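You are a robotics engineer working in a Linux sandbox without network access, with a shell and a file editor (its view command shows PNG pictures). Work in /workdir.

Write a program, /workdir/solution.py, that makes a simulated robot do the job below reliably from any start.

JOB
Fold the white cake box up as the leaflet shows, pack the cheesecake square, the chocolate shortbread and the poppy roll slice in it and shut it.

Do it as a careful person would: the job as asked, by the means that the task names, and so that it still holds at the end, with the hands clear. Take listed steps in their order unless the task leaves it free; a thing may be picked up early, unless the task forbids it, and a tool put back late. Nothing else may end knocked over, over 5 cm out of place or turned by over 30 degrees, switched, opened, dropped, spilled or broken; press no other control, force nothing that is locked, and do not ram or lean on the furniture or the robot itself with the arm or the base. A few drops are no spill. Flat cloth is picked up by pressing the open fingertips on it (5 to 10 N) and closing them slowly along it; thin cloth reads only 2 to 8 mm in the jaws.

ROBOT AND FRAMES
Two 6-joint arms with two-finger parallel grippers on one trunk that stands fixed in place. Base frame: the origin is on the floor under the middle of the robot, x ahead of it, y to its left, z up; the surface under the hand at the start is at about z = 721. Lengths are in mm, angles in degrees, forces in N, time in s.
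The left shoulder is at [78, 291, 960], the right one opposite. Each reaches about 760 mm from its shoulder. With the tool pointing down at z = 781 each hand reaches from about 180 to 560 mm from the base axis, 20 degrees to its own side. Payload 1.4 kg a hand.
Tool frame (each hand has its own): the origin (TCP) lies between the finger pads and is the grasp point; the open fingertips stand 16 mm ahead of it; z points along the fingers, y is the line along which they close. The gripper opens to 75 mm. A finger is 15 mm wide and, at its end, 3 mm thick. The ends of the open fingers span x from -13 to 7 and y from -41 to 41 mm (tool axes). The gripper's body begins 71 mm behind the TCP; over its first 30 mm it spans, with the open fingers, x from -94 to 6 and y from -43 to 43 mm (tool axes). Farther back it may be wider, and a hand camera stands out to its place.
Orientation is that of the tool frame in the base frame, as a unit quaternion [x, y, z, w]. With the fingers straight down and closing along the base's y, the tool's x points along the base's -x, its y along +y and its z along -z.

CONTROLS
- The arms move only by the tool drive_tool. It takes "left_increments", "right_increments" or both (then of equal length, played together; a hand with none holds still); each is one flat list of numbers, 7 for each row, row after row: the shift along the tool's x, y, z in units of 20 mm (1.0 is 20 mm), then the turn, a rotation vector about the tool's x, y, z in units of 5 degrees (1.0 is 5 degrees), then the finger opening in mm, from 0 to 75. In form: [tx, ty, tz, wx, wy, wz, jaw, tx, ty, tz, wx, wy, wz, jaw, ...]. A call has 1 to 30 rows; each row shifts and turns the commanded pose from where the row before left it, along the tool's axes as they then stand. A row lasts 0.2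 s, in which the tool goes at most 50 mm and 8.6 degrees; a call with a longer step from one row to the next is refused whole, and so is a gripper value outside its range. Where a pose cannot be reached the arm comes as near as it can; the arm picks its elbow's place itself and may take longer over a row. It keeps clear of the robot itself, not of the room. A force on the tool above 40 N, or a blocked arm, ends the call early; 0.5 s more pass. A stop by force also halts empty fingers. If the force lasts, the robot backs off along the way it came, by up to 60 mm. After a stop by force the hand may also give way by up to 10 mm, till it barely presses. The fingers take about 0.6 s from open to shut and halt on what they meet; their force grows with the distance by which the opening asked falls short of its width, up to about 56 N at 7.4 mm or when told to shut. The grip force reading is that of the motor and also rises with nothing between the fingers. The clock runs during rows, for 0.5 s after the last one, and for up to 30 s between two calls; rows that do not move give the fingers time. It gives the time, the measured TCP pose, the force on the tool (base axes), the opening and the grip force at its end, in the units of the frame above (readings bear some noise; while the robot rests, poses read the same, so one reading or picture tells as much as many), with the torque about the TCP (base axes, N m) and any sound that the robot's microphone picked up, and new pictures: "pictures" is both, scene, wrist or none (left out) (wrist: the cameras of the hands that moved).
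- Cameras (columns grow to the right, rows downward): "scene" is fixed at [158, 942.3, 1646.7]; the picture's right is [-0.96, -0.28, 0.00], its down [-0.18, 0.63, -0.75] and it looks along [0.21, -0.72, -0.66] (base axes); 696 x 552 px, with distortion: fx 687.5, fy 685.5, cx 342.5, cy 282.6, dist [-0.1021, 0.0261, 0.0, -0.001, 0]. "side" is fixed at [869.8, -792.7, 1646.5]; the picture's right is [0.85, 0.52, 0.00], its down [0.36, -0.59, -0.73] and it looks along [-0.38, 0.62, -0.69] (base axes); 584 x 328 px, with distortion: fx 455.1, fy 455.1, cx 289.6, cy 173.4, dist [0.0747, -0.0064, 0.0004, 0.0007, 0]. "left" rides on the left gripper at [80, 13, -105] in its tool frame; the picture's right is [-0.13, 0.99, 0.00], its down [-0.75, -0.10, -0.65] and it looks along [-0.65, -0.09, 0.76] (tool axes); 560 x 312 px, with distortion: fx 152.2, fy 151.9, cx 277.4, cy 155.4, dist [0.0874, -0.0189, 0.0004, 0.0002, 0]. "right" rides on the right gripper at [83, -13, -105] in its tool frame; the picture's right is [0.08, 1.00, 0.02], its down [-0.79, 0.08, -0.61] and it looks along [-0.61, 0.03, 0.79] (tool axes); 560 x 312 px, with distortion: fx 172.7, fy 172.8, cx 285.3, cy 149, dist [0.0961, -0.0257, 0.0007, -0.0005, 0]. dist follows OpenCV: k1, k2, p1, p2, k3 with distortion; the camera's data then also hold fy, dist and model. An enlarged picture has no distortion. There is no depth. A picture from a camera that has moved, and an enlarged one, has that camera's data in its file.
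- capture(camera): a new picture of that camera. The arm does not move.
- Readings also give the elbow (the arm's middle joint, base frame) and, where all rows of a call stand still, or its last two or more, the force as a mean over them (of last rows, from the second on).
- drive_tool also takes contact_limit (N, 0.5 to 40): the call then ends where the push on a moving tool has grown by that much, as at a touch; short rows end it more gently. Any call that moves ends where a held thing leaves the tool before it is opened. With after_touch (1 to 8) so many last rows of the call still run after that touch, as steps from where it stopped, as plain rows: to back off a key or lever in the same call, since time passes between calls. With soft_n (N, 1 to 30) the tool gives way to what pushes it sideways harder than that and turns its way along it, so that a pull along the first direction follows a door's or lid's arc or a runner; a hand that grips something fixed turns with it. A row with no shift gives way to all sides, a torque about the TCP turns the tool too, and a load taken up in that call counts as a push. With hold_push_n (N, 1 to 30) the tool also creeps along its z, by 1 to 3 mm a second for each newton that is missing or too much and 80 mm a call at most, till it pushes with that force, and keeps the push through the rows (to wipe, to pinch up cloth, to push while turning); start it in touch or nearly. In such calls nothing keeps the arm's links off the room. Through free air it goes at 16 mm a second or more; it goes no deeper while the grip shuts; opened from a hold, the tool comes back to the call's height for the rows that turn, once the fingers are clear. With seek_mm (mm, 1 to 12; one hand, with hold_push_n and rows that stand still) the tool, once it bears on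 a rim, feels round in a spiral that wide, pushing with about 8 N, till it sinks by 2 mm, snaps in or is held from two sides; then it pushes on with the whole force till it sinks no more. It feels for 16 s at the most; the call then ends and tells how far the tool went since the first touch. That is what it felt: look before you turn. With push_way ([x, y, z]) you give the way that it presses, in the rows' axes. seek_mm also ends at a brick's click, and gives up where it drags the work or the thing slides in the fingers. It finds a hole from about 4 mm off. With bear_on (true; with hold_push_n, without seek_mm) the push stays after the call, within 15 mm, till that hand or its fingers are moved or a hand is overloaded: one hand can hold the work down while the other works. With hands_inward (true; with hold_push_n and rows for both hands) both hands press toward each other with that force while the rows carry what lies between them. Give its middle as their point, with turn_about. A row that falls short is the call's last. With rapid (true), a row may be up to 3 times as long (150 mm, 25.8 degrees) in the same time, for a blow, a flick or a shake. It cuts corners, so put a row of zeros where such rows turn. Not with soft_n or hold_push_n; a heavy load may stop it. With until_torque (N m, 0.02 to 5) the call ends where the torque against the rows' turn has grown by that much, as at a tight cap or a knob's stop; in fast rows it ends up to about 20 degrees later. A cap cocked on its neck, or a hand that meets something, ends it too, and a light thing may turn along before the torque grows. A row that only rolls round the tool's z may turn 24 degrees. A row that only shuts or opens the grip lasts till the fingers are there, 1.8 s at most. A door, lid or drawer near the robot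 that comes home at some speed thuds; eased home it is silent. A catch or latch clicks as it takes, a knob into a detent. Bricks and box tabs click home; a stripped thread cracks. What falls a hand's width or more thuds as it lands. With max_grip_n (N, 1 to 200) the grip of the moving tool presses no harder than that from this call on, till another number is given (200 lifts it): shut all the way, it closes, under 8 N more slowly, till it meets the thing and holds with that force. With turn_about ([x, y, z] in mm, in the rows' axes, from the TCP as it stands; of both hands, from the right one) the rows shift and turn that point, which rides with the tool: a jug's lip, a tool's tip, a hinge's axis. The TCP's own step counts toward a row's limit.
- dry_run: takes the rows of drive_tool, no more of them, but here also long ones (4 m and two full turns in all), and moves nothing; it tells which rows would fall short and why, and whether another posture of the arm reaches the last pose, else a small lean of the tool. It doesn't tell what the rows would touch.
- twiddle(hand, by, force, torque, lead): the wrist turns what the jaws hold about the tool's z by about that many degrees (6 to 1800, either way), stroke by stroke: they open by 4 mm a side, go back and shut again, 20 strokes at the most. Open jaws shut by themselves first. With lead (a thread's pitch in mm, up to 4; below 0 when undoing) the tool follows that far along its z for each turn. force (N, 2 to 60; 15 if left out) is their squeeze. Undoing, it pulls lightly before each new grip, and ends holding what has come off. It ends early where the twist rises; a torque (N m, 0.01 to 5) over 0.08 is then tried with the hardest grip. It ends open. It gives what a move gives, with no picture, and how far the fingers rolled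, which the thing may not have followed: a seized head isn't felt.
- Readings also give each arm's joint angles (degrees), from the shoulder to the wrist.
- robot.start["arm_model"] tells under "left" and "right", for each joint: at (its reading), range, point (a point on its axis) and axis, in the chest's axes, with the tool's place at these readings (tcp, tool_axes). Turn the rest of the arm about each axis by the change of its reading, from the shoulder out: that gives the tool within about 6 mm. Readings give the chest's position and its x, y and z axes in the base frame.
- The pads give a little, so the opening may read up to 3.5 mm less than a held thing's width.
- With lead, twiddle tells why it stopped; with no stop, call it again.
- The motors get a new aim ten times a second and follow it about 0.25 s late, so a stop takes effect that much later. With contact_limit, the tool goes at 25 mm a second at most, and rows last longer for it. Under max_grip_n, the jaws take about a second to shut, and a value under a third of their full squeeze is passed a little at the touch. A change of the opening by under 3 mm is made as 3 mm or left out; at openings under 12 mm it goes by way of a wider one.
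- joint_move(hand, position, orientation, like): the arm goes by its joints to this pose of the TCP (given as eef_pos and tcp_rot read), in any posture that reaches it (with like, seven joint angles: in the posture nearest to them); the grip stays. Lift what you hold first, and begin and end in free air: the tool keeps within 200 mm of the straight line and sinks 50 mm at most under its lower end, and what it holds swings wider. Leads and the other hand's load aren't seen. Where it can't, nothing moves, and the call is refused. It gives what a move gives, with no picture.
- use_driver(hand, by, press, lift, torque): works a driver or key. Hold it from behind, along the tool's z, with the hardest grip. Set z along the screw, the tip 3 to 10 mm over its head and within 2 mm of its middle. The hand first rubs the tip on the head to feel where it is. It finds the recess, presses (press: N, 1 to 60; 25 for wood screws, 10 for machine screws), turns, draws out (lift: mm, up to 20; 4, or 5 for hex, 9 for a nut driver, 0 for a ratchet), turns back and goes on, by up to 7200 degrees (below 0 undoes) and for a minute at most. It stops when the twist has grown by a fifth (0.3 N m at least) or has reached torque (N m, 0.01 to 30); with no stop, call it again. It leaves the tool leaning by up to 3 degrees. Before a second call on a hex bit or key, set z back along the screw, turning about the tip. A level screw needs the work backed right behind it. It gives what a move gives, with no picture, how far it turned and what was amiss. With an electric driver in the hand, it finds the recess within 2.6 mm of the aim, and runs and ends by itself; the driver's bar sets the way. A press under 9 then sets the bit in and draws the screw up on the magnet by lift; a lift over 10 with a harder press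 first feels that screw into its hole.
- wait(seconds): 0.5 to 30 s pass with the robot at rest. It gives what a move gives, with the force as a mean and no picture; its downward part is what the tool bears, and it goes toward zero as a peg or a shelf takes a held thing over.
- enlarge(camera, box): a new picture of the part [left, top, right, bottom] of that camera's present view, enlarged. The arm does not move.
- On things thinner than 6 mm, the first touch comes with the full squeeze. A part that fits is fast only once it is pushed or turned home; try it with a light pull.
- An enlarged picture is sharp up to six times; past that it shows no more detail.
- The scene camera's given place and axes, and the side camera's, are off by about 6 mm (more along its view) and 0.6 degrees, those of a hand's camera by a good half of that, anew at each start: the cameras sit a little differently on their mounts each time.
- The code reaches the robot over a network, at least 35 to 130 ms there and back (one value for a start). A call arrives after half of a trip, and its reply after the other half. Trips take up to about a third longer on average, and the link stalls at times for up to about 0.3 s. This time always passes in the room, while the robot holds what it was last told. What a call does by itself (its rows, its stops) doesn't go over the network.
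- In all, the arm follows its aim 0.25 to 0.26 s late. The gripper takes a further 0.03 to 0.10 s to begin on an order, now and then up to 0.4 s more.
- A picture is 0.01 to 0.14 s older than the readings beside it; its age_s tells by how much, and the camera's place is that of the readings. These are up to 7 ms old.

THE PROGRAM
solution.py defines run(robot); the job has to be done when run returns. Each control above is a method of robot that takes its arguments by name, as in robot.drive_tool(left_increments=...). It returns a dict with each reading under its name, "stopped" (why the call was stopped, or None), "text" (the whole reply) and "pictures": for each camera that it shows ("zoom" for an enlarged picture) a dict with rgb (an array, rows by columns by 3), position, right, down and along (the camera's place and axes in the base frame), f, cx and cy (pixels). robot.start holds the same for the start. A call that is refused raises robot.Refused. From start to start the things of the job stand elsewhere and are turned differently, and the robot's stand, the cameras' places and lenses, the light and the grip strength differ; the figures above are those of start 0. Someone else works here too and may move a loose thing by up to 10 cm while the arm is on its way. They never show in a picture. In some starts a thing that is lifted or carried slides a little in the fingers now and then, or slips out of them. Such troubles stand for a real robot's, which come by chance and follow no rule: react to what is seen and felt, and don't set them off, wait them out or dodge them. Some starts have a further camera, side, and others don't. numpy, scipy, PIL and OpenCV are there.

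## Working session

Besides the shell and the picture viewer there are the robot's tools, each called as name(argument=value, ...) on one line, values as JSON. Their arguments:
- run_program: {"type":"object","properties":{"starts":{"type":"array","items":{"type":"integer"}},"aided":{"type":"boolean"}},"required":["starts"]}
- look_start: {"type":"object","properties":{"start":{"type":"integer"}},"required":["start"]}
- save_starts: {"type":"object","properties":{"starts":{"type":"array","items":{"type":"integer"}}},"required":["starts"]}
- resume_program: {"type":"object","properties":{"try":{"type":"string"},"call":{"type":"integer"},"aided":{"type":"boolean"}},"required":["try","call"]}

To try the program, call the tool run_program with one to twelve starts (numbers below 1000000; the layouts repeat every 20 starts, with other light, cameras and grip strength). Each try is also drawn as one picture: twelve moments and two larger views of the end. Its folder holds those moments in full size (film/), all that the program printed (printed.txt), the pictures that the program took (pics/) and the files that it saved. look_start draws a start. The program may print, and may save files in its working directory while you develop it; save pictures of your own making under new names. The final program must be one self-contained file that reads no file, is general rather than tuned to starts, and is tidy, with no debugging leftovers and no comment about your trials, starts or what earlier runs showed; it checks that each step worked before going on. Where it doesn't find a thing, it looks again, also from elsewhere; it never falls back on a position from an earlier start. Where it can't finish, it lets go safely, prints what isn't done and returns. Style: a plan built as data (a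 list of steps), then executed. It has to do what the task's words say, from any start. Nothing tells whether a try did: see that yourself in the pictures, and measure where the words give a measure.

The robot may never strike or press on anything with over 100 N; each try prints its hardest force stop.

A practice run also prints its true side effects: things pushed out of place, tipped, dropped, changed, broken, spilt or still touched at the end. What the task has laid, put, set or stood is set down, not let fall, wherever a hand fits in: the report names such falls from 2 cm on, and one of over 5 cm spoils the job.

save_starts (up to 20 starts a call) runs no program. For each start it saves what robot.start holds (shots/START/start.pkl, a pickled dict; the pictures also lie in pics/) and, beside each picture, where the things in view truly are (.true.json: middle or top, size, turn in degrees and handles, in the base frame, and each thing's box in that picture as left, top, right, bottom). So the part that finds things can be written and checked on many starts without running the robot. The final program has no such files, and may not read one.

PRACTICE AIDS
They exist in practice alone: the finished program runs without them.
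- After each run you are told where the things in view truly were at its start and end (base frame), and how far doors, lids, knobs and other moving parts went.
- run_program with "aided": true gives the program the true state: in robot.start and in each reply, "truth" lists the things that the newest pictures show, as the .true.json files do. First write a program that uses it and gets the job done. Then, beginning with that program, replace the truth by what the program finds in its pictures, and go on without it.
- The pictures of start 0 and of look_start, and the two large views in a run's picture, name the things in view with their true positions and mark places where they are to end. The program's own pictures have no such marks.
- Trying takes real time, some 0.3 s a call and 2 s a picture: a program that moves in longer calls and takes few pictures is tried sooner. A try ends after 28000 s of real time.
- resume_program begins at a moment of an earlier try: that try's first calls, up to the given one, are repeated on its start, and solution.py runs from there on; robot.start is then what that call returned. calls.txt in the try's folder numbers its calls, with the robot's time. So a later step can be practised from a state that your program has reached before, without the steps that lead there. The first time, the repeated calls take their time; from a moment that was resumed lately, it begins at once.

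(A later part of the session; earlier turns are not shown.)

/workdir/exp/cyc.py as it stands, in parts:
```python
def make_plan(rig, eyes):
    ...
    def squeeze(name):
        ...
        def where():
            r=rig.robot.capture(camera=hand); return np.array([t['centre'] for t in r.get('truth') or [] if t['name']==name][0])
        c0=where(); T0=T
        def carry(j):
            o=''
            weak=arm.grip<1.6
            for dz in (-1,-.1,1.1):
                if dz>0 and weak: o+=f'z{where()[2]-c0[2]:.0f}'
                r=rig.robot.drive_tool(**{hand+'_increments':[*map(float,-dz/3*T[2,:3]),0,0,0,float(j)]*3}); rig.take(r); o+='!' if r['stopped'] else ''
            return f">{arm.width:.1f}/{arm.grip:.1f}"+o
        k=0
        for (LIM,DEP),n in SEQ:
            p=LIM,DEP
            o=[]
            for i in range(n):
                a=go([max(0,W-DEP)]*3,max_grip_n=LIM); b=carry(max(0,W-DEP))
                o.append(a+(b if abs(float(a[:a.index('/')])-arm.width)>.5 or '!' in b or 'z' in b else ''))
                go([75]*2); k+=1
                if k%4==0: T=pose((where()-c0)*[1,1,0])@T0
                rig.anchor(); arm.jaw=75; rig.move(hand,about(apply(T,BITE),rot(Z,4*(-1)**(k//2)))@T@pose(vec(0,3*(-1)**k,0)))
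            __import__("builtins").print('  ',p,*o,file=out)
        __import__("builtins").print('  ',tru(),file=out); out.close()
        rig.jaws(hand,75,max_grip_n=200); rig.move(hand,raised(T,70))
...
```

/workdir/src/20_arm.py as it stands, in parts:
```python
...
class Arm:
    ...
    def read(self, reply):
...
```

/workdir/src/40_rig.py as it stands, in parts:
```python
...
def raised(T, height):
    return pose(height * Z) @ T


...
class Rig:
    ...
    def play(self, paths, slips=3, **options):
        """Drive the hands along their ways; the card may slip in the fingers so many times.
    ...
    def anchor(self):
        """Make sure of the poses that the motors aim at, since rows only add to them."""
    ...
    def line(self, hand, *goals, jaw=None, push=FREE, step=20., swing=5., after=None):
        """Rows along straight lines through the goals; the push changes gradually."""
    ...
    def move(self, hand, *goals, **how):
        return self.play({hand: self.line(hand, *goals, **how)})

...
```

run_program(starts=[190,166,270,213], aided=true)

```text
start 190: the program ran to its end; ended at 1011 s after 807 calls; force stops 0; side effects: none; picture: runs/102_start190/film.png
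truly, at the start (base frame, mm): white cake box middle [365.0, 168.0, 718.0], turned 164.0 degrees; cheesecake square middle [557.0, 148.0, 729.0], turned -171.0 degrees; white cake box inside top [364.0, 167.0, 719.0], turned 164.0 degrees; chocolate shortbread middle [514.0, -57.0, 730.0], turned -109.0 degrees; poppy roll slice middle [434.0, -184.0, 729.0], turned 0.0 degrees; white cake box right side middle [257.0, 199.0, 718.0], turned to 0.0 degrees (shut 90.0, open 0.0); white cake box back wall middle [332.0, 57.0, 718.0], turned to -0.0 degrees (shut 90.0, open 0.0); white cake box front wall middle [397.0, 279.0, 718.0], turned to -0.0 degrees (shut 90.0, open 0.0); white cake box left side middle [472.0, 136.0, 718.0], turned to 0.0 degrees (shut 90.0, open 0.0); white cake box right back ear middle [225.0, 89.0, 718.0], turned to 0.0 degrees (shut 90.0, open 0.0); folded daffodil napkin middle [464.0, -571.0, 832.0], turned 45.0 degrees; white cake box wall top middle [405.0, 306.0, 718.0], turned to -0.0 degrees (shut 90.0, open 0.0); white cake box right front ear middle [290.0, 311.0, 718.0], turned to -0.0 degrees (shut 90.0, open 0.0); fork middle [77.0, -498.0, 764.0], turned -15.0 degrees; white cake box left back ear middle [440.0, 26.0, 718.0], turned to 0.0 degrees (shut 90.0, open 0.0); white cake box left front ear middle [505.0, 248.0, 718.0], turned to -0.0 degrees (shut 90.0, open 0.0)
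truly, at the end (base frame, mm): white cake box middle [365.0, 168.0, 718.0], turned 164.0 degrees; cheesecake square middle [630.0, 155.0, 731.0], turned -174.0 degrees; white cake box inside top [364.0, 167.0, 719.0], turned 164.0 degrees; chocolate shortbread middle [545.0, -62.0, 729.0], turned -107.0 degrees; poppy roll slice middle [462.0, -160.0, 730.0], turned -6.0 degrees; white cake box right front ear middle [290.0, 311.0, 718.0], turned to -0.0 degrees (shut 90.0, open 0.0); white cake box right side middle [257.0, 199.0, 718.0], turned to 0.0 degrees (shut 90.0, open 0.0); white cake box wall top middle [405.0, 306.0, 718.0], turned to -0.0 degrees (shut 90.0, open 0.0); white cake box front wall middle [397.0, 279.0, 718.0], turned to -0.0 degrees (shut 90.0, open 0.0); white cake box inner wall middle [413.0, 333.0, 718.0], turned to -0.0 degrees (shut 90.0, open 0.0); fork middle [77.0, -498.0, 764.0], turned -15.0 degrees; white cake box lid flap middle [271.0, -154.0, 718.0], turned to 0.0 degrees (shut 90.0, open 0.0); white cake box right back ear middle [225.0, 89.0, 718.0], turned to 0.0 degrees (shut 90.0, open 0.0); folded daffodil napkin middle [464.0, -571.0, 832.0], turned 45.0 degrees; white cake box left front ear middle [505.0, 248.0, 718.0], turned to -0.0 degrees (shut 90.0, open 0.0); white cake box lid middle [301.0, -51.0, 718.0], turned to 0.0 degrees (shut 90.0, open 0.0)
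truly, parts that move: white cake box right side turns from 90 (shut) to 0 (open) degrees: 0 at the start, 0 to 0 on the way, 0 at the end; white cake box back wall turns from 90 (shut) to 0 (open) degrees: -0 at the start, -0 to -0 on the way, -0 at the end; white cake box front wall turns from 90 (shut) to 0 (open) degrees: -0 at the start, -0 to -0 on the way, -0 at the end; white cake box left side turns from 90 (shut) to 0 (open) degrees: 0 at the start, 0 to 0 on the way, 0 at the end; white cake box right back ear turns from 90 (shut) to 0 (open) degrees: 0 at the start, 0 to 0 on the way, 0 at the end; white cake box wall top turns from 90 (shut) to 0 (open) degrees: -0 at the start, -0 to -0 on the way, -0 at the end; white cake box right front ear turns from 90 (shut) to 0 (open) degrees: -0 at the start, -0 to -0 on the way, -0 at the end; white cake box left back ear turns from 90 (shut) to 0 (open) degrees: 0 at the start, 0 to 0 on the way, 0 at the end
The box is folded, packed and shut.

start 166: the program ran to its end; ended at 999 s after 806 calls; force stops 0; side effects: cb cheesecake broken; cb poppy broken; picture: runs/102_start166/film.png
truly, at the start (base frame, mm): white cake box middle [329.0, -12.0, 727.0], turned -179.0 degrees; cheesecake square middle [522.0, -16.0, 739.0], turned 129.0 degrees; white cake box inside top [329.0, -13.0, 728.0], turned -179.0 degrees; chocolate shortbread middle [519.0, 185.0, 737.0], turned -122.0 degrees; poppy roll slice middle [567.0, -105.0, 739.0], turned -83.0 degrees; white cake box back wall middle [332.0, -128.0, 727.0], turned to -0.0 degrees (shut 90.0, open 0.0); white cake box left back ear middle [444.0, -124.0, 727.0], turned to 0.0 degrees (shut 90.0, open 0.0); white cake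 box lid middle [335.0, -240.0, 727.0], turned to 0.0 degrees (shut 90.0, open 0.0); white cake box left lid wing middle [438.0, -241.0, 727.0], turned to 0.0 degrees (shut 90.0, open 0.0); white cake box right back ear middle [220.0, -130.0, 727.0], turned to 0.0 degrees (shut 90.0, open 0.0); white cake box right lid wing middle [232.0, -246.0, 727.0], turned to 0.0 degrees (shut 90.0, open 0.0); white cake box left side middle [441.0, -9.0, 727.0], turned to 0.0 degrees (shut 90.0, open 0.0); white cake box inner wall middle [325.0, 160.0, 727.0], turned to -0.0 degrees (shut 90.0, open 0.0); white cake box wall top middle [326.0, 132.0, 727.0], turned to -0.0 degrees (shut 90.0, open 0.0); white cake box front wall middle [327.0, 104.0, 727.0], turned to -0.0 degrees (shut 90.0, open 0.0); white cake box lid flap middle [337.0, -348.0, 727.0], turned to 0.0 degrees (shut 90.0, open 0.0)
truly, at the end (base frame, mm): white cake box middle [322.0, -11.0, 728.0], turned -178.0 degrees; cheesecake square middle [497.0, -94.0, 737.0], turned 123.0 degrees; white cake box inside top [322.0, -13.0, 729.0], turned -178.0 degrees; chocolate shortbread middle [506.0, 171.0, 737.0], turned -126.0 degrees; poppy roll slice middle [611.0, -114.0, 739.0], turned -73.0 degrees; white cake box lid flap middle [333.0, -347.0, 728.0], turned to 0.0 degrees (shut 90.0, open 0.0); white cake box right lid wing middle [227.0, -246.0, 728.0], turned to 0.0 degrees (shut 90.0, open 0.0); white cake box lid middle [330.0, -239.0, 728.0], turned to 0.0 degrees (shut 90.0, open 0.0); white cake box inner wall middle [317.0, 161.0, 728.0], turned to -0.0 degrees (shut 90.0, open 0.0); white cake box wall top middle [318.0, 133.0, 728.0], turned to -0.0 degrees (shut 90.0, open 0.0); white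 cake box left lid wing middle [433.0, -239.0, 728.0], turned to 0.0 degrees (shut 90.0, open 0.0); white cake box right back ear middle [214.0, -130.0, 728.0], turned to 0.0 degrees (shut 90.0, open 0.0); white cake box back wall middle [326.0, -127.0, 728.0], turned to -0.0 degrees (shut 90.0, open 0.0); fork middle [317.0, -600.0, 773.0], turned 6.0 degrees; white cake box front wall middle [319.0, 104.0, 728.0], turned to 0.0 degrees (shut 90.0, open 0.0); white cake box right front ear middle [207.0, 101.0, 728.0], turned to 0.0 degrees (shut 90.0, open 0.0)
truly, parts that move: white cake box back wall turns from 90 (shut) to 0 (open) degrees: -0 at the start, -0 to -0 on the way, -0 at the end; white cake box left back ear turns from 90 (shut) to 0 (open) degrees: 0 at the start, 0 to 0 on the way, 0 at the end; white cake box lid turns from 90 (shut) to 0 (open) degrees: 0 at the start, 0 to 0 on the way, 0 at the end; white cake box left lid wing turns from 90 (shut) to 0 (open) degrees: 0 at the start, 0 to 0 on the way, 0 at the end; white cake box right back ear turns from 90 (shut) to 0 (open) degrees: 0 at the start, 0 to 0 on the way, 0 at the end; white cake box right lid wing turns from 90 (shut) to 0 (open) degrees: 0 at the start, 0 to 0 on the way, 0 at the end; white cake box left side turns from 90 (shut) to 0 (open) degrees: 0 at the start, 0 to 0 on the way, -0 at the end; white cake box inner wall turns from 90 (shut) to 0 (open) degrees: -0 at the start, -0 to -0 on the way, -0 at the end
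The box is folded, packed and shut.

start 270: the program ran to its end; ended at 1012 s after 807 calls; force stops 0; side effects: none; picture: runs/102_start270/film.png
truly, at the start (base frame, mm): white cake box middle [365.0, 168.0, 718.0], turned 164.0 degrees; cheesecake square middle [557.0, 148.0, 729.0], turned -171.0 degrees; white cake box inside top [364.0, 167.0, 719.0], turned 164.0 degrees; chocolate shortbread middle [514.0, -57.0, 730.0], turned -109.0 degrees; poppy roll slice middle [434.0, -184.0, 729.0], turned 0.0 degrees; folded daffodil napkin middle [464.0, -571.0, 832.0], turned 45.0 degrees; white cake box right side middle [257.0, 199.0, 718.0], turned to 0.0 degrees (shut 90.0, open 0.0); white cake box back wall middle [332.0, 57.0, 718.0], turned to -0.0 degrees (shut 90.0, open 0.0); white cake box right back ear middle [225.0, 89.0, 718.0], turned to 0.0 degrees (shut 90.0, open 0.0); fork middle [77.0, -498.0, 764.0], turned -15.0 degrees; white cake box left side middle [472.0, 136.0, 718.0], turned to 0.0 degrees (shut 90.0, open 0.0); white cake box front wall middle [397.0, 279.0, 718.0], turned to -0.0 degrees (shut 90.0, open 0.0); white cake box right front ear middle [290.0, 311.0, 718.0], turned to -0.0 degrees (shut 90.0, open 0.0); white cake box left back ear middle [440.0, 26.0, 718.0], turned to 0.0 degrees (shut 90.0, open 0.0); white cake box lid middle [301.0, -51.0, 718.0], turned to 0.0 degrees (shut 90.0, open 0.0); white cake box right lid wing middle [201.0, -26.0, 718.0], turned to 0.0 degrees (shut 90.0, open 0.0)
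truly, at the end (base frame, mm): white cake box middle [365.0, 168.0, 718.0], turned 164.0 degrees; cheesecake square middle [604.0, 156.0, 730.0], turned -170.0 degrees; white cake box inside top [364.0, 167.0, 719.0], turned 164.0 degrees; chocolate shortbread middle [542.0, -67.0, 730.0], turned -107.0 degrees; poppy roll slice middle [465.0, -157.0, 730.0], turned 0.0 degrees; white cake box right front ear middle [290.0, 311.0, 718.0], turned to -0.0 degrees (shut 90.0, open 0.0); white cake box right side middle [257.0, 199.0, 718.0], turned to 0.0 degrees (shut 90.0, open 0.0); white cake box wall top middle [405.0, 306.0, 718.0], turned to -0.0 degrees (shut 90.0, open 0.0); white cake box front wall middle [397.0, 279.0, 718.0], turned to -0.0 degrees (shut 90.0, open 0.0); white cake box inner wall middle [413.0, 333.0, 718.0], turned to -0.0 degrees (shut 90.0, open 0.0); fork middle [77.0, -498.0, 764.0], turned -15.0 degrees; white cake box lid flap middle [271.0, -154.0, 718.0], turned to 0.0 degrees (shut 90.0, open 0.0); white cake box right back ear middle [225.0, 89.0, 718.0], turned to 0.0 degrees (shut 90.0, open 0.0); folded daffodil napkin middle [464.0, -571.0, 832.0], turned 45.0 degrees; white cake box left front ear middle [505.0, 248.0, 718.0], turned to -0.0 degrees (shut 90.0, open 0.0); white cake box lid middle [301.0, -51.0, 718.0], turned to 0.0 degrees (shut 90.0, open 0.0)
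truly, parts that move: white cake box right side turns from 90 (shut) to 0 (open) degrees: 0 at the start, 0 to 0 on the way, 0 at the end; white cake box back wall turns from 90 (shut) to 0 (open) degrees: -0 at the start, -0 to -0 on the way, -0 at the end; white cake box right back ear turns from 90 (shut) to 0 (open) degrees: 0 at the start, 0 to 0 on the way, 0 at the end; white cake box left side turns from 90 (shut) to 0 (open) degrees: 0 at the start, 0 to 0 on the way, 0 at the end; white cake box front wall turns from 90 (shut) to 0 (open) degrees: -0 at the start, -0 to -0 on the way, -0 at the end; white cake box right front ear turns from 90 (shut) to 0 (open) degrees: -0 at the start, -0 to -0 on the way, -0 at the end; white cake box left back ear turns from 90 (shut) to 0 (open) degrees: 0 at the start, 0 to 0 on the way, 0 at the end; white cake box lid turns from 90 (shut) to 0 (open) degrees: 0 at the start, 0 to 0 on the way, 0 at the end
The box is folded, packed and shut.

start 213: the program ran to its end; ended at 1004 s after 818 calls; force stops 0; side effects: cb cheesecake broken; picture: runs/102_start213/film.png
truly, at the start (base frame, mm): white cake box middle [345.0, 120.0, 721.0], turned 155.0 degrees; cheesecake square middle [375.0, -227.0, 733.0], turned -51.0 degrees; white cake box inside top [344.0, 119.0, 722.0], turned 155.0 degrees; chocolate shortbread middle [541.0, -11.0, 733.0], turned -112.0 degrees; poppy roll slice middle [590.0, 154.0, 731.0], turned -14.0 degrees; white cake box left lid wing middle [340.0, -134.0, 721.0], turned to 0.0 degrees (shut 90.0, open 0.0); white cake box left back ear middle [397.0, -32.0, 721.0], turned to 0.0 degrees (shut 90.0, open 0.0); white cake box lid middle [248.0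, -87.0, 721.0], turned to 0.0 degrees (shut 90.0, open 0.0); white cake box lid flap middle [203.0, -184.0, 721.0], turned to 0.0 degrees (shut 90.0, open 0.0); white cake box back wall middle [296.0, 15.0, 721.0], turned to -0.0 degrees (shut 90.0, open 0.0); white cake box right side middle [244.0, 167.0, 721.0], turned to 0.0 degrees (shut 90.0, open 0.0); leaflet middle [636.0, -242.0, 853.0], turned -104.0 degrees; white cake box right front ear middle [293.0, 273.0, 721.0], turned to -0.0 degrees (shut 90.0, open 0.0); white cake box front wall middle [394.0, 224.0, 721.0], turned to -0.0 degrees (shut 90.0, open 0.0); white cake box right lid wing middle [153.0, -46.0, 721.0], turned to 0.0 degrees (shut 90.0, open 0.0); white cake box right back ear middle [195.0, 63.0, 721.0], turned to 0.0 degrees (shut 90.0, open 0.0)
truly, at the end (base frame, mm): white cake box middle [345.0, 120.0, 721.0], turned 155.0 degrees; cheesecake square middle [484.0, -266.0, 733.0], turned -54.0 degrees; white cake box inside top [344.0, 119.0, 722.0], turned 155.0 degrees; chocolate shortbread middle [550.0, -12.0, 733.0], turned -112.0 degrees; poppy roll slice middle [555.0, 160.0, 731.0], turned -23.0 degrees; white cake box right front ear middle [293.0, 273.0, 721.0], turned to -0.0 degrees (shut 90.0, open 0.0); fork middle [115.0, -506.0, 767.0], turned -14.0 degrees; white cake box lid flap middle [203.0, -184.0, 721.0], turned to 0.0 degrees (shut 90.0, open 0.0); white cake box inner wall middle [418.0, 275.0, 721.0], turned to -0.0 degrees (shut 90.0, open 0.0); white cake box wall top middle [406.0, 250.0, 721.0], turned to -0.0 degrees (shut 90.0, open 0.0); white cake box right side middle [244.0, 167.0, 721.0], turned to 0.0 degrees (shut 90.0, open 0.0); white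 cake box front wall middle [394.0, 224.0, 721.0], turned to -0.0 degrees (shut 90.0, open 0.0); white cake box left lid wing middle [340.0, -134.0, 721.0], turned to 0.0 degrees (shut 90.0, open 0.0); white cake box lid middle [248.0, -87.0, 721.0], turned to 0.0 degrees (shut 90.0, open 0.0); white cake box left front ear middle [496.0, 178.0, 721.0], turned to -0.0 degrees (shut 90.0, open 0.0); white cake box right back ear middle [195.0, 63.0, 721.0], turned to 0.0 degrees (shut 90.0, open 0.0)
truly, parts that move: white cake box left lid wing turns from 90 (shut) to 0 (open) degrees: 0 at the start, 0 to 0 on the way, 0 at the end; white cake box left back ear turns from 90 (shut) to 0 (open) degrees: 0 at the start, 0 to 0 on the way, 0 at the end; white cake box lid turns from 90 (shut) to 0 (open) degrees: 0 at the start, 0 to 0 on the way, 0 at the end; white cake box lid flap turns from 90 (shut) to 0 (open) degrees: 0 at the start, 0 to 0 on the way, 0 at the end; white cake box back wall turns from 90 (shut) to 0 (open) degrees: -0 at the start, -0 to -0 on the way, -0 at the end; white cake box right side turns from 90 (shut) to 0 (open) degrees: 0 at the start, 0 to 0 on the way, 0 at the end; white cake box right front ear turns from 90 (shut) to 0 (open) degrees: -0 at the start, -0 to -0 on the way, -0 at the end; white cake box front wall turns from 90 (shut) to 0 (open) degrees: -0 at the start, -0 to -0 on the way, -0 at the end
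The box is folded, packed and shut.
```

```bash
cd /workdir; cat runs/102_*/cyc.txt | grep -v '^   \[' | cut -c1-230
```

```text
cheesecake square left 20 45.6 [([48.0, 48.0, 22.0], [726.0, 752.0])]
   (1.5, 11) 45.2/0.8>45.2/0.8z7 45.2/1.8>41.8/3.7 44.5/1.7 45.2/1.2>41.4/3.7z4 44.5/2.4 43.3/3.1 44.5/2.3 45.2/1.7>36.9/5.5 40.7/2.6
   (2, 11) 42.2/1.8>36.1/4.8! 42.6/3.0>37.6/2.9 41.4/3.3 38.8/2.8 41.0/2.3>37.6/4.1 41.0/1.2>37.2/4.6z5 39.5/1.9 41.0/1.1>37.2/3.5z0 38.8/2.8
   (2, 99) 37.6/3.4 38.4/2.7 38.8/2.4 37.6/3.3 41.0/2.5 41.4/2.4 39.5/2.9 36.5/4.8 40.3/3.3>32.3/5.9
chocolate shortbread left 32 48.5 [([52.0, 52.0, 21.0], [726.0, 747.0])]
   (1.5, 11) 46.4/2.4 47.5/2.5 47.5/1.8 50.2/2.7 44.8/3.3 48.3/1.6 46.7/2.1 46.0/2.7 44.8/3.2
   (2, 11) 46.0/3.0 49.0/1.8>45.6/2.2 46.4/3.1 50.5/1.9>46.7/2.3 46.4/2.3 47.5/2.2 45.2/2.7 47.5/1.8 46.4/3.0
   (2, 99) 48.6/5.7>46.0/3.9 44.8/4.3 46.4/2.6 44.8/3.5 47.5/1.6 44.5/3.8 50.2/1.5>46.4/2.2!z7 45.2/3.3 45.2/3.4
poppy roll slice right 24 49.2 [([51.0, 51.0, 21.0], [728.0, 749.0])]
   (1.5, 11) 43.3/4.0 44.8/2.5 47.1/1.3>38.8/1.6z0! 37.2/2.0! 37.6/0.1!>38.0/1.6z4 39.1/1.1>39.5/2.2z0 39.5/1.7 39.1/1.1>39.1/1.3z12 39.1/1.8>38.8/3.1!
   (2, 11) 38.4/2.0! 39.5/1.0>38.8/1.2z0 37.2/2.4! 38.8/0.1!>38.0/1.1z0 35.7/3.2!>38.0/1.9 38.4/0.8!>38.4/1.2z6 39.1/0.0>39.1/0.0z0 36.9/2.8! 38.0/1.8!
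   (2, 99) 35.0/4.9 38.4/1.1>38.4/1.8z13 34.6/4.8 35.7/3.8 37.2/2.3 35.0/4.2 38.4/2.0 35.7/2.8 37.2/2.0
cheesecake square left 46 52.9 [([53.0, 53.0, 22.0], [717.0, 741.0])]
   (1.5, 11) 46.8/2.4 46.3/2.4 50.4/1.7>45.1/2.8 46.8/2.0 46.3/1.9 47.3/1.0>47.3/2.2z2 47.5/1.8 46.8/2.3 46.6/2.7
   (2, 11) 47.5/1.9 47.5/2.2>41.0/6.1! 47.3/1.5>47.3/0.7z9 44.6/2.6 46.3/1.5>46.3/1.8z2 47.5/2.2>43.4/2.8 47.3/0.9>46.6/1.6z2 46.1/1.9 47.3/1.3>41.5/5.4!z2
   (2, 99) 46.3/2.2>42.2/4.4 44.4/2.3 46.3/8.2>44.2/2.6 47.3/2.0 47.8/2.1 46.6/1.9 44.6/2.3 47.0/1.3>42.2/4.3z4 43.9/3.6
chocolate shortbread left 46 47.5 [([50.0, 50.0, 21.0], [719.0, 740.0])]
   (1.5, 11) 44.6/3.4 44.4/1.7 47.3/1.5>47.5/1.4z14 44.6/1.9 44.2/2.2 44.4/1.9 47.0/1.2>47.0/1.4z15 44.4/1.7 47.0/2.0>42.0/3.4
   (2, 11) 44.4/1.6 44.4/5.0>42.0/3.9 43.7/2.3 42.0/3.3 43.9/2.6 42.0/4.3 43.4/1.7 42.7/2.5 43.4/2.4
   (2, 99) 43.2/2.3 44.4/2.5 44.4/2.0 44.4/1.6 44.6/1.7 43.4/2.7 48.2/1.4>41.8/4.0z0 44.6/15.5>42.0/3.8 47.5/1.6
poppy roll slice right 4 50.4 [([52.0, 52.0, 21.0], [717.0, 741.0])]
   (1.5, 11) 45.6/5.6>44.6/2.5 46.1/1.9 47.3/1.0>47.3/1.0z17 44.2/4.1 46.3/1.1>46.3/0.7z11 43.2/2.9 47.3/0.9>47.3/0.8z13 44.2/4.3 46.3/1.6
   (2, 11) 44.6/2.0 46.1/2.1 47.3/1.3>43.4/3.8z9 44.6/1.7 46.1/1.0>46.1/1.6z7 45.1/2.7 46.1/1.7 44.6/2.4 44.4/2.4
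   (2, 99) 45.1/3.1 46.3/1.1>46.3/2.1z6 44.2/2.5 44.9/2.2 46.1/1.4>46.3/2.1z17 45.6/5.4>44.9/2.5 48.2/1.9 44.6/1.8 46.1/1.6
cheesecake square right 0 46.4 [([49.0, 49.0, 25.0], [721.0, 745.0])]
   (1.5, 11) 43.9/2.4 43.6/2.6 44.6/1.3>44.6/1.3z6 43.9/2.3 45.5/1.7>43.9/1.6 43.6/2.0 45.9/1.3>42.2/2.8z1 44.6/2.0 44.6/1.6
   (2, 11) 43.2/3.2 42.2/4.1 40.9/4.6 44.2/1.9>36.3/3.1! 35.3/1.5!>35.3/1.6z10 37.0/2.6>33.7/2.6! 35.3/1.1!>35.6/3.5z9! 35.0/1.4!>35.0/1.2z11 35.0/1.6!
   (2, 99) 32.3/2.5 34.3/1.4>34.3/1.2z17 35.0/2.8>29.0/14.8 31.4/4.9 35.0/1.6 32.7/2.9 32.3/3.0 35.0/1.6>31.0/5.0 32.7/3.1
chocolate shortbread left 36 47.1 [([49.0, 49.0, 21.0], [723.0, 743.0])]
   (1.5, 11) 43.9/2.3 42.2/3.7 46.2/1.5>38.0/5.4z1 41.6/2.1 41.6/2.1 40.6/16.7>38.3/5.3 41.6/2.6 43.9/1.2>43.9/1.4z0 43.2/0.9>43.2/1.2z0
   (2, 11) 45.2/1.9>41.6/2.3 40.3/3.0 41.2/2.3 42.6/1.7 40.3/1.9 44.6/1.4>44.6/1.8z15 40.6/3.1 42.6/1.1>42.6/1.4z0 40.3/2.7
   (2, 99) 41.9/2.8 40.6/3.2 42.9/1.3>42.9/1.2z0 41.2/2.4 41.6/2.6 40.9/2.3 43.2/1.2>39.9/3.7z0 40.6/2.6 43.2/2.4
poppy roll slice left 40 52.8 [([56.0, 56.0, 22.0], [720.0, 742.0])]
   (1.5, 11) 50.5/1.8 52.5/1.3>45.5/5.1z1 50.5/1.1>50.5/1.0z1 50.5/1.8 50.5/1.3>50.5/1.7z21 50.2/1.0>50.2/1.7z2 50.5/2.0 50.5/1.3>50.5/1.4z2 50.5/0.4>50.5/1.1z10
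   (2, 11) 47.9/2.5 50.2/1.6 50.5/1.5>50.5/1.5z3 54.5/2.1 48.2/2.4 50.5/0.9>50.2/1.5z3 49.5/1.7 49.2/1.6 50.5/1.5>46.9/3.4z3
   (2, 99) 49.2/2.2 50.5/1.3>50.5/2.2z2 50.2/0.8>50.2/1.3z21 51.5/1.5>51.2/2.2z3 50.5/1.7 50.5/1.2>50.2/0.6z4 49.8/0.9>49.8/1.6z5 49.5/1.7 50.5/1.1>50.5/1.7z8
cheesecake square left 42 50.0 [([53.0, 53.0, 22.0], [717.0, 741.0])]
   (1.5, 11) 47.5/2.1 47.7/2.0 50.3/1.2>50.3/1.7z14 47.6/1.7 47.2/1.7 47.7/1.9 44.7/4.2 48.0/15.8>44.5/3.9 47.9/2.8
   (2, 11) 46.3/2.7 47.7/1.1>47.7/1.5z17 46.5/3.4 45.8/3.5 47.5/1.6 47.6/2.1 47.2/2.3 47.6/2.4 46.5/2.4
   (2, 99) 48.9/1.9 46.8/2.4 46.5/2.4 47.6/2.7 49.0/1.8 46.8/2.4 46.5/2.2 46.8/4.1 47.9/3.6
chocolate shortbread left 40 46.7 [([50.0, 50.0, 21.0], [719.0, 740.0])]
   (1.5, 11) 47.2/1.5>43.3/3.1z0 44.5/1.3>44.7/2.2z0 43.5/2.8 47.0/0.9>47.0/1.0z0 46.3/1.3>46.3/1.6z0 48.4/2.3>42.4/4.1 47.5/1.7 44.7/2.2 43.5/2.9
   (2, 11) 44.0/2.7 46.5/2.3 43.5/3.0 45.1/4.1 43.5/2.8 43.5/2.7 43.5/2.6 43.5/2.8 48.3/1.5>44.2/1.9z0
   (2, 99) 47.5/1.4>47.5/1.6z9 44.7/2.5 44.2/3.3 44.7/2.1 46.2/2.2 44.7/1.7 43.5/2.9 44.7/1.8 43.7/3.0
poppy roll slice right 0 49.5 [([52.0, 52.0, 21.0], [717.0, 741.0])]
   (1.5, 11) 43.5/3.2 46.1/2.0 43.3/3.7 48.2/1.4>48.2/1.4z7 47.5/1.5>47.5/1.8z15 47.3/1.7 47.5/1.0>47.5/1.4z5 43.4/3.3 45.8/7.0>44.9/3.3
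   (2, 11) 46.3/1.9 44.7/2.9 46.1/1.5>46.1/1.2z7 45.5/3.6 44.9/2.5 46.3/1.5>46.3/2.3z5 44.7/2.9 45.9/2.2 43.1/4.7
   (2, 99) 45.9/2.3 46.3/1.9 48.4/2.4 46.1/1.7 46.5/1.6 44.0/4.9 46.2/1.5>46.2/2.5z17 44.9/2.3 46.3/1.8
```

```bash
cd /workdir; python3 - <<'E'
s=open('exp/cyc.py').read()
a=s.index("        def carry(j):"); b=s.index("        k=0")
s=s[:a]+'''        def carry(j):
            arm.jaw=j; U=arm.goal; o=''
            try:
                rig.play({hand:rig.line(hand,raised(U,45),step=18)},slips=0); rig.play({hand:rig.line(hand,raised(U,50))},slips=0)
                if arm.grip<1.6: o+=f'z{where()[2]-c0[2]:.0f}'
                rig.play({hand:rig.line(hand,U,step=10)},slips=0)
            except Failure: o+='!'; rig.move(hand,U)
            return f">{arm.width:.1f}/{arm.grip:.1f}"+o
'''+s[b:]
s=s.replace("if k%4==0:","if k%3==0:")
s=s.replace("rig.anchor(); arm.jaw=75; rig.move(hand,","'!' in a and rig.anchor(); arm.jaw=75; rig.move(hand,raised(T,12),")
s=s[:s.index("SEQ=[")]+"SEQ=[((3,99),10),((3,99),10),((3.5,99),10)]\n"
open('exp/cyc.py','w').write(s)
E
X=cyc ./mk 'calls=1500'
```

```text
(no output)
```

run_program(starts=[190,166,30,213], aided=true)

```text
start 190: the program ran to its end; ended at 1109 s after 762 calls; force stops 1, the hardest at 40 N; side effects: cb poppy broken; picture: runs/103_start190/film.png
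truly, at the start (base frame, mm): white cake box middle [365.0, 168.0, 718.0], turned 164.0 degrees; cheesecake square middle [557.0, 148.0, 729.0], turned -171.0 degrees; white cake box inside top [364.0, 167.0, 719.0], turned 164.0 degrees; chocolate shortbread middle [514.0, -57.0, 730.0], turned -109.0 degrees; poppy roll slice middle [434.0, -184.0, 729.0], turned 0.0 degrees; white cake box right side middle [257.0, 199.0, 718.0], turned to 0.0 degrees (shut 90.0, open 0.0); white cake box back wall middle [332.0, 57.0, 718.0], turned to -0.0 degrees (shut 90.0, open 0.0); white cake box front wall middle [397.0, 279.0, 718.0], turned to -0.0 degrees (shut 90.0, open 0.0); white cake box left side middle [472.0, 136.0, 718.0], turned to 0.0 degrees (shut 90.0, open 0.0); white cake box right back ear middle [225.0, 89.0, 718.0], turned to 0.0 degrees (shut 90.0, open 0.0); folded daffodil napkin middle [464.0, -571.0, 832.0], turned 45.0 degrees; white cake box wall top middle [405.0, 306.0, 718.0], turned to -0.0 degrees (shut 90.0, open 0.0); white cake box right front ear middle [290.0, 311.0, 718.0], turned to -0.0 degrees (shut 90.0, open 0.0); fork middle [77.0, -498.0, 764.0], turned -15.0 degrees; white cake box left back ear middle [440.0, 26.0, 718.0], turned to 0.0 degrees (shut 90.0, open 0.0); white cake box left front ear middle [505.0, 248.0, 718.0], turned to -0.0 degrees (shut 90.0, open 0.0)
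truly, at the end (base frame, mm): white cake box middle [361.0, 170.0, 718.0], turned 160.0 degrees; cheesecake square middle [555.0, 184.0, 728.0], turned -166.0 degrees; white cake box inside top [360.0, 169.0, 719.0], turned 160.0 degrees; chocolate shortbread middle [505.0, -33.0, 730.0], turned -103.0 degrees; poppy roll slice middle [222.0, -300.0, 725.0], turned 23.0 degrees; white cake box right front ear middle [296.0, 318.0, 718.0], turned to 0.0 degrees (shut 90.0, open 0.0); white cake box right side middle [255.0, 208.0, 718.0], turned to 0.0 degrees (shut 90.0, open 0.0); white cake box front wall middle [400.0, 279.0, 718.0], turned to 0.0 degrees (shut 90.0, open 0.0); white cake box wall top middle [410.0, 305.0, 718.0], turned to -0.0 degrees (shut 90.0, open 0.0); white cake box inner wall middle [420.0, 331.0, 718.0], turned to -0.0 degrees (shut 90.0, open 0.0); fork middle [77.0, -498.0, 764.0], turned -15.0 degrees; white cake box lid flap middle [245.0, -145.0, 718.0], turned to -0.0 degrees (shut 90.0, open 0.0); white cake box right back ear middle [216.0, 100.0, 718.0], turned to 0.0 degrees (shut 90.0, open 0.0); folded daffodil napkin middle [464.0, -571.0, 832.0], turned 45.0 degrees; white cake box left front ear middle [506.0, 241.0, 718.0], turned to 0.0 degrees (shut 90.0, open 0.0); white cake box left lid wing middle [378.0, -83.0, 718.0], turned to 0.0 degrees (shut 90.0, open 0.0)
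truly, parts that move: white cake box right side turns from 90 (shut) to 0 (open) degrees: 0 at the start, 0 to 0 on the way, 0 at the end; white cake box back wall turns from 90 (shut) to 0 (open) degrees: -0 at the start, -0 to -0 on the way, -0 at the end; white cake box front wall turns from 90 (shut) to 0 (open) degrees: -0 at the start, -0 to -0 on the way, 0 at the end; white cake box left side turns from 90 (shut) to 0 (open) degrees: 0 at the start, 0 to 0 on the way, 0 at the end; white cake box right back ear turns from 90 (shut) to 0 (open) degrees: 0 at the start, 0 to 0 on the way, 0 at the end; white cake box wall top turns from 90 (shut) to 0 (open) degrees: -0 at the start, -0 to -0 on the way, -0 at the end; white cake box right front ear turns from 90 (shut) to 0 (open) degrees: -0 at the start, -0 to -0 on the way, 0 at the end; white cake box left back ear turns from 90 (shut) to 0 (open) degrees: 0 at the start, 0 to 0 on the way, 0 at the end
Trouble on trying to sq poppy roll slice: stopped in row 3 (right hand): the force on the tool passed its limit at 40 N (the readings are from after the stop); the commanded pose is now the measured one
Trouble on trying to sq poppy roll slice: right hand out of reach, approached as far as the arm can: row 2 (row 2: the arm would meet the robot's body; short by 15.0 mm and 4.0 degrees)
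Stopped, since 2 tries to sq poppy roll slice have failed. Not done: sq cheesecake square; sq chocolate shortbread; sq poppy roll slice

start 166: the program ran to its end; ended at 924 s after 695 calls; force stops 0; side effects: none; picture: runs/103_start166/film.png
truly, at the start (base frame, mm): white cake box middle [329.0, -12.0, 727.0], turned -179.0 degrees; cheesecake square middle [522.0, -16.0, 739.0], turned 129.0 degrees; white cake box inside top [329.0, -13.0, 728.0], turned -179.0 degrees; chocolate shortbread middle [519.0, 185.0, 737.0], turned -122.0 degrees; poppy roll slice middle [567.0, -105.0, 739.0], turned -83.0 degrees; white cake box back wall middle [332.0, -128.0, 727.0], turned to -0.0 degrees (shut 90.0, open 0.0); white cake box left back ear middle [444.0, -124.0, 727.0], turned to 0.0 degrees (shut 90.0, open 0.0); white cake box lid middle [335.0, -240.0, 727.0], turned to 0.0 degrees (shut 90.0, open 0.0); white cake box left lid wing middle [438.0, -241.0, 727.0], turned to 0.0 degrees (shut 90.0, open 0.0); white cake box right back ear middle [220.0, -130.0, 727.0], turned to 0.0 degrees (shut 90.0, open 0.0); white cake box right lid wing middle [232.0, -246.0, 727.0], turned to 0.0 degrees (shut 90.0, open 0.0); white cake box left side middle [441.0, -9.0, 727.0], turned to 0.0 degrees (shut 90.0, open 0.0); white cake box inner wall middle [325.0, 160.0, 727.0], turned to -0.0 degrees (shut 90.0, open 0.0); white cake box wall top middle [326.0, 132.0, 727.0], turned to -0.0 degrees (shut 90.0, open 0.0); white cake box front wall middle [327.0, 104.0, 727.0], turned to -0.0 degrees (shut 90.0, open 0.0); white cake box lid flap middle [337.0, -348.0, 727.0], turned to 0.0 degrees (shut 90.0, open 0.0)
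truly, at the end (base frame, mm): white cake box middle [321.0, -17.0, 728.0], turned -177.0 degrees; cheesecake square middle [510.0, -42.0, 739.0], turned 132.0 degrees; white cake box inside top [321.0, -18.0, 729.0], turned -177.0 degrees; chocolate shortbread middle [482.0, 134.0, 738.0], turned -118.0 degrees; poppy roll slice middle [585.0, -98.0, 739.0], turned -82.0 degrees; white cake box lid flap middle [337.0, -352.0, 727.0], turned to 0.0 degrees (shut 90.0, open 0.0); white cake box right lid wing middle [229.0, -253.0, 727.0], turned to 0.0 degrees (shut 90.0, open 0.0); white cake box lid middle [332.0, -244.0, 727.0], turned to 0.0 degrees (shut 90.0, open 0.0); white cake box inner wall middle [312.0, 155.0, 728.0], turned to 0.0 degrees (shut 90.0, open 0.0); white cake box left lid wing middle [435.0, -243.0, 727.0], turned to 0.0 degrees (shut 90.0, open 0.0); white cake box wall top middle [314.0, 127.0, 727.0], turned to 0.0 degrees (shut 90.0, open 0.0); white cake box right back ear middle [215.0, -137.0, 728.0], turned to 0.0 degrees (shut 90.0, open 0.0); white cake box back wall middle [327.0, -133.0, 728.0], turned to -0.0 degrees (shut 90.0, open 0.0); fork middle [317.0, -600.0, 773.0], turned 6.0 degrees; white cake box front wall middle [315.0, 99.0, 728.0], turned to 0.0 degrees (shut 90.0, open 0.0); white cake box right front ear middle [203.0, 94.0, 728.0], turned to 0.0 degrees (shut 90.0, open 0.0)
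truly, parts that move: white cake box back wall turns from 90 (shut) to 0 (open) degrees: -0 at the start, -0 to -0 on the way, -0 at the end; white cake box left back ear turns from 90 (shut) to 0 (open) degrees: 0 at the start, 0 to 0 on the way, 0 at the end; white cake box lid turns from 90 (shut) to 0 (open) degrees: 0 at the start, 0 to 0 on the way, 0 at the end; white cake box left lid wing turns from 90 (shut) to 0 (open) degrees: 0 at the start, 0 to 0 on the way, 0 at the end; white cake box right back ear turns from 90 (shut) to 0 (open) degrees: 0 at the start, 0 to 0 on the way, 0 at the end; white cake box right lid wing turns from 90 (shut) to 0 (open) degrees: 0 at the start, 0 to 0 on the way, 0 at the end; white cake box left side turns from 90 (shut) to 0 (open) degrees: 0 at the start, 0 to 0 on the way, 0 at the end; white cake box inner wall turns from 90 (shut) to 0 (open) degrees: -0 at the start, -0 to -0 on the way, 0 at the end
The box is folded, packed and shut.

start 30: the program ran to its end; ended at 983 s after 697 calls; force stops 0; side effects: none; picture: runs/103_start30/film.png
truly, at the start (base frame, mm): white cake box middle [365.0, 168.0, 718.0], turned 164.0 degrees; cheesecake square middle [557.0, 148.0, 729.0], turned -171.0 degrees; white cake box inside top [364.0, 167.0, 719.0], turned 164.0 degrees; chocolate shortbread middle [514.0, -57.0, 730.0], turned -109.0 degrees; poppy roll slice middle [434.0, -184.0, 729.0], turned 0.0 degrees; folded daffodil napkin middle [464.0, -571.0, 832.0], turned 45.0 degrees; white cake box right side middle [257.0, 199.0, 718.0], turned to 0.0 degrees (shut 90.0, open 0.0); white cake box back wall middle [332.0, 57.0, 718.0], turned to -0.0 degrees (shut 90.0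, open 0.0); white cake box right back ear middle [225.0, 89.0, 718.0], turned to 0.0 degrees (shut 90.0, open 0.0); white cake box left side middle [472.0, 136.0, 718.0], turned to 0.0 degrees (shut 90.0, open 0.0); white cake box left back ear middle [440.0, 26.0, 718.0], turned to 0.0 degrees (shut 90.0, open 0.0); white cake box front wall middle [397.0, 279.0, 718.0], turned to -0.0 degrees (shut 90.0, open 0.0); white cake box lid middle [301.0, -51.0, 718.0], turned to 0.0 degrees (shut 90.0, open 0.0); white cake box right front ear middle [290.0, 311.0, 718.0], turned to -0.0 degrees (shut 90.0, open 0.0); white cake box right lid wing middle [201.0, -26.0, 718.0], turned to 0.0 degrees (shut 90.0, open 0.0); white cake box wall top middle [405.0, 306.0, 718.0], turned to -0.0 degrees (shut 90.0, open 0.0)
truly, at the end (base frame, mm): white cake box middle [365.0, 168.0, 718.0], turned 164.0 degrees; cheesecake square middle [551.0, 164.0, 728.0], turned -167.0 degrees; white cake box inside top [364.0, 167.0, 719.0], turned 164.0 degrees; chocolate shortbread middle [527.0, -50.0, 730.0], turned -104.0 degrees; poppy roll slice middle [418.0, -197.0, 728.0], turned -5.0 degrees; white cake box right front ear middle [290.0, 311.0, 718.0], turned to -0.0 degrees (shut 90.0, open 0.0); white cake box right side middle [257.0, 199.0, 718.0], turned to 0.0 degrees (shut 90.0, open 0.0); white cake box wall top middle [405.0, 306.0, 718.0], turned to -0.0 degrees (shut 90.0, open 0.0); white cake box front wall middle [397.0, 279.0, 718.0], turned to -0.0 degrees (shut 90.0, open 0.0); white cake box inner wall middle [413.0, 333.0, 718.0], turned to -0.0 degrees (shut 90.0, open 0.0); white cake box lid flap middle [271.0, -154.0, 718.0], turned to 0.0 degrees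 (shut 90.0, open 0.0); white cake box right back ear middle [225.0, 89.0, 718.0], turned to 0.0 degrees (shut 90.0, open 0.0); folded daffodil napkin middle [464.0, -571.0, 832.0], turned 45.0 degrees; white cake box left front ear middle [505.0, 248.0, 718.0], turned to -0.0 degrees (shut 90.0, open 0.0); white cake box lid middle [301.0, -51.0, 718.0], turned to 0.0 degrees (shut 90.0, open 0.0); white cake box back wall middle [332.0, 57.0, 718.0], turned to -0.0 degrees (shut 90.0, open 0.0)
truly, parts that move: white cake box right side turns from 90 (shut) to 0 (open) degrees: 0 at the start, 0 to 0 on the way, 0 at the end; white cake box back wall turns from 90 (shut) to 0 (open) degrees: -0 at the start, -0 to -0 on the way, -0 at the end; white cake box right back ear turns from 90 (shut) to 0 (open) degrees: 0 at the start, 0 to 0 on the way, 0 at the end; white cake box left side turns from 90 (shut) to 0 (open) degrees: 0 at the start, 0 to 0 on the way, 0 at the end; white cake box left back ear turns from 90 (shut) to 0 (open) degrees: 0 at the start, 0 to 0 on the way, 0 at the end; white cake box front wall turns from 90 (shut) to 0 (open) degrees: -0 at the start, -0 to -0 on the way, -0 at the end; white cake box lid turns from 90 (shut) to 0 (open) degrees: 0 at the start, 0 to 0 on the way, 0 at the end; white cake box right front ear turns from 90 (shut) to 0 (open) degrees: -0 at the start, -0 to -0 on the way, -0 at the end
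The box is folded, packed and shut.

start 213: the program ran to its end; ended at 944 s after 697 calls; force stops 0; side effects: cb cheesecake broken; picture: runs/103_start213/film.png
truly, at the start (base frame, mm): white cake box middle [345.0, 120.0, 721.0], turned 155.0 degrees; cheesecake square middle [375.0, -227.0, 733.0], turned -51.0 degrees; white cake box inside top [344.0, 119.0, 722.0], turned 155.0 degrees; chocolate shortbread middle [541.0, -11.0, 733.0], turned -112.0 degrees; poppy roll slice middle [590.0, 154.0, 731.0], turned -14.0 degrees; white cake box left lid wing middle [340.0, -134.0, 721.0], turned to 0.0 degrees (shut 90.0, open 0.0); white cake box left back ear middle [397.0, -32.0, 721.0], turned to 0.0 degrees (shut 90.0, open 0.0); white cake box lid middle [248.0, -87.0, 721.0], turned to 0.0 degrees (shut 90.0, open 0.0); white cake box lid flap middle [203.0, -184.0, 721.0], turned to 0.0 degrees (shut 90.0, open 0.0); white cake box back wall middle [296.0, 15.0, 721.0], turned to -0.0 degrees (shut 90.0, open 0.0); white cake box right side middle [244.0, 167.0, 721.0], turned to 0.0 degrees (shut 90.0, open 0.0); leaflet middle [636.0, -242.0, 853.0], turned -104.0 degrees; white cake box right front ear middle [293.0, 273.0, 721.0], turned to -0.0 degrees (shut 90.0, open 0.0); white cake box front wall middle [394.0, 224.0, 721.0], turned to -0.0 degrees (shut 90.0, open 0.0); white cake box right lid wing middle [153.0, -46.0, 721.0], turned to 0.0 degrees (shut 90.0, open 0.0); white cake box right back ear middle [195.0, 63.0, 721.0], turned to 0.0 degrees (shut 90.0, open 0.0)
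truly, at the end (base frame, mm): white cake box middle [344.0, 121.0, 722.0], turned 154.0 degrees; cheesecake square middle [334.0, -230.0, 733.0], turned -47.0 degrees; white cake box inside top [344.0, 120.0, 723.0], turned 154.0 degrees; chocolate shortbread middle [491.0, 4.0, 732.0], turned -108.0 degrees; poppy roll slice middle [561.0, 176.0, 731.0], turned 1.0 degrees; white cake box right front ear middle [294.0, 274.0, 722.0], turned to 0.0 degrees (shut 90.0, open 0.0); fork middle [115.0, -506.0, 767.0], turned -14.0 degrees; white cake box lid flap middle [200.0, -182.0, 722.0], turned to 0.0 degrees (shut 90.0, open 0.0); white cake box inner wall middle [419.0, 276.0, 722.0], turned to -0.0 degrees (shut 90.0, open 0.0); white cake box wall top middle [406.0, 251.0, 722.0], turned to -0.0 degrees (shut 90.0, open 0.0); white cake box right side middle [243.0, 169.0, 721.0], turned to 0.0 degrees (shut 90.0, open 0.0); white cake box front wall middle [394.0, 225.0, 722.0], turned to 0.0 degrees (shut 90.0, open 0.0); white cake box left lid wing middle [338.0, -133.0, 722.0], turned to -0.0 degrees (shut 90.0, open 0.0); white cake box lid middle [246.0, -85.0, 722.0], turned to -0.0 degrees (shut 90.0, open 0.0); white cake box left front ear middle [495.0, 178.0, 722.0], turned to 0.0 degrees (shut 90.0, open 0.0); white cake box right back ear middle [194.0, 65.0, 722.0], turned to 0.0 degrees (shut 90.0, open 0.0)
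truly, parts that move: white cake box left lid wing turns from 90 (shut) to 0 (open) degrees: 0 at the start, 0 to 0 on the way, -0 at the end; white cake box left back ear turns from 90 (shut) to 0 (open) degrees: 0 at the start, 0 to 0 on the way, 0 at the end; white cake box lid turns from 90 (shut) to 0 (open) degrees: 0 at the start, 0 to 0 on the way, -0 at the end; white cake box lid flap turns from 90 (shut) to 0 (open) degrees: 0 at the start, 0 to 0 on the way, 0 at the end; white cake box back wall turns from 90 (shut) to 0 (open) degrees: -0 at the start, -0 to -0 on the way, 0 at the end; white cake box right side turns from 90 (shut) to 0 (open) degrees: 0 at the start, 0 to 0 on the way, 0 at the end; white cake box right front ear turns from 90 (shut) to 0 (open) degrees: -0 at the start, -0 to -0 on the way, 0 at the end; white cake box front wall turns from 90 (shut) to 0 (open) degrees: -0 at the start, -0 to -0 on the way, 0 at the end
The box is folded, packed and shut.
```

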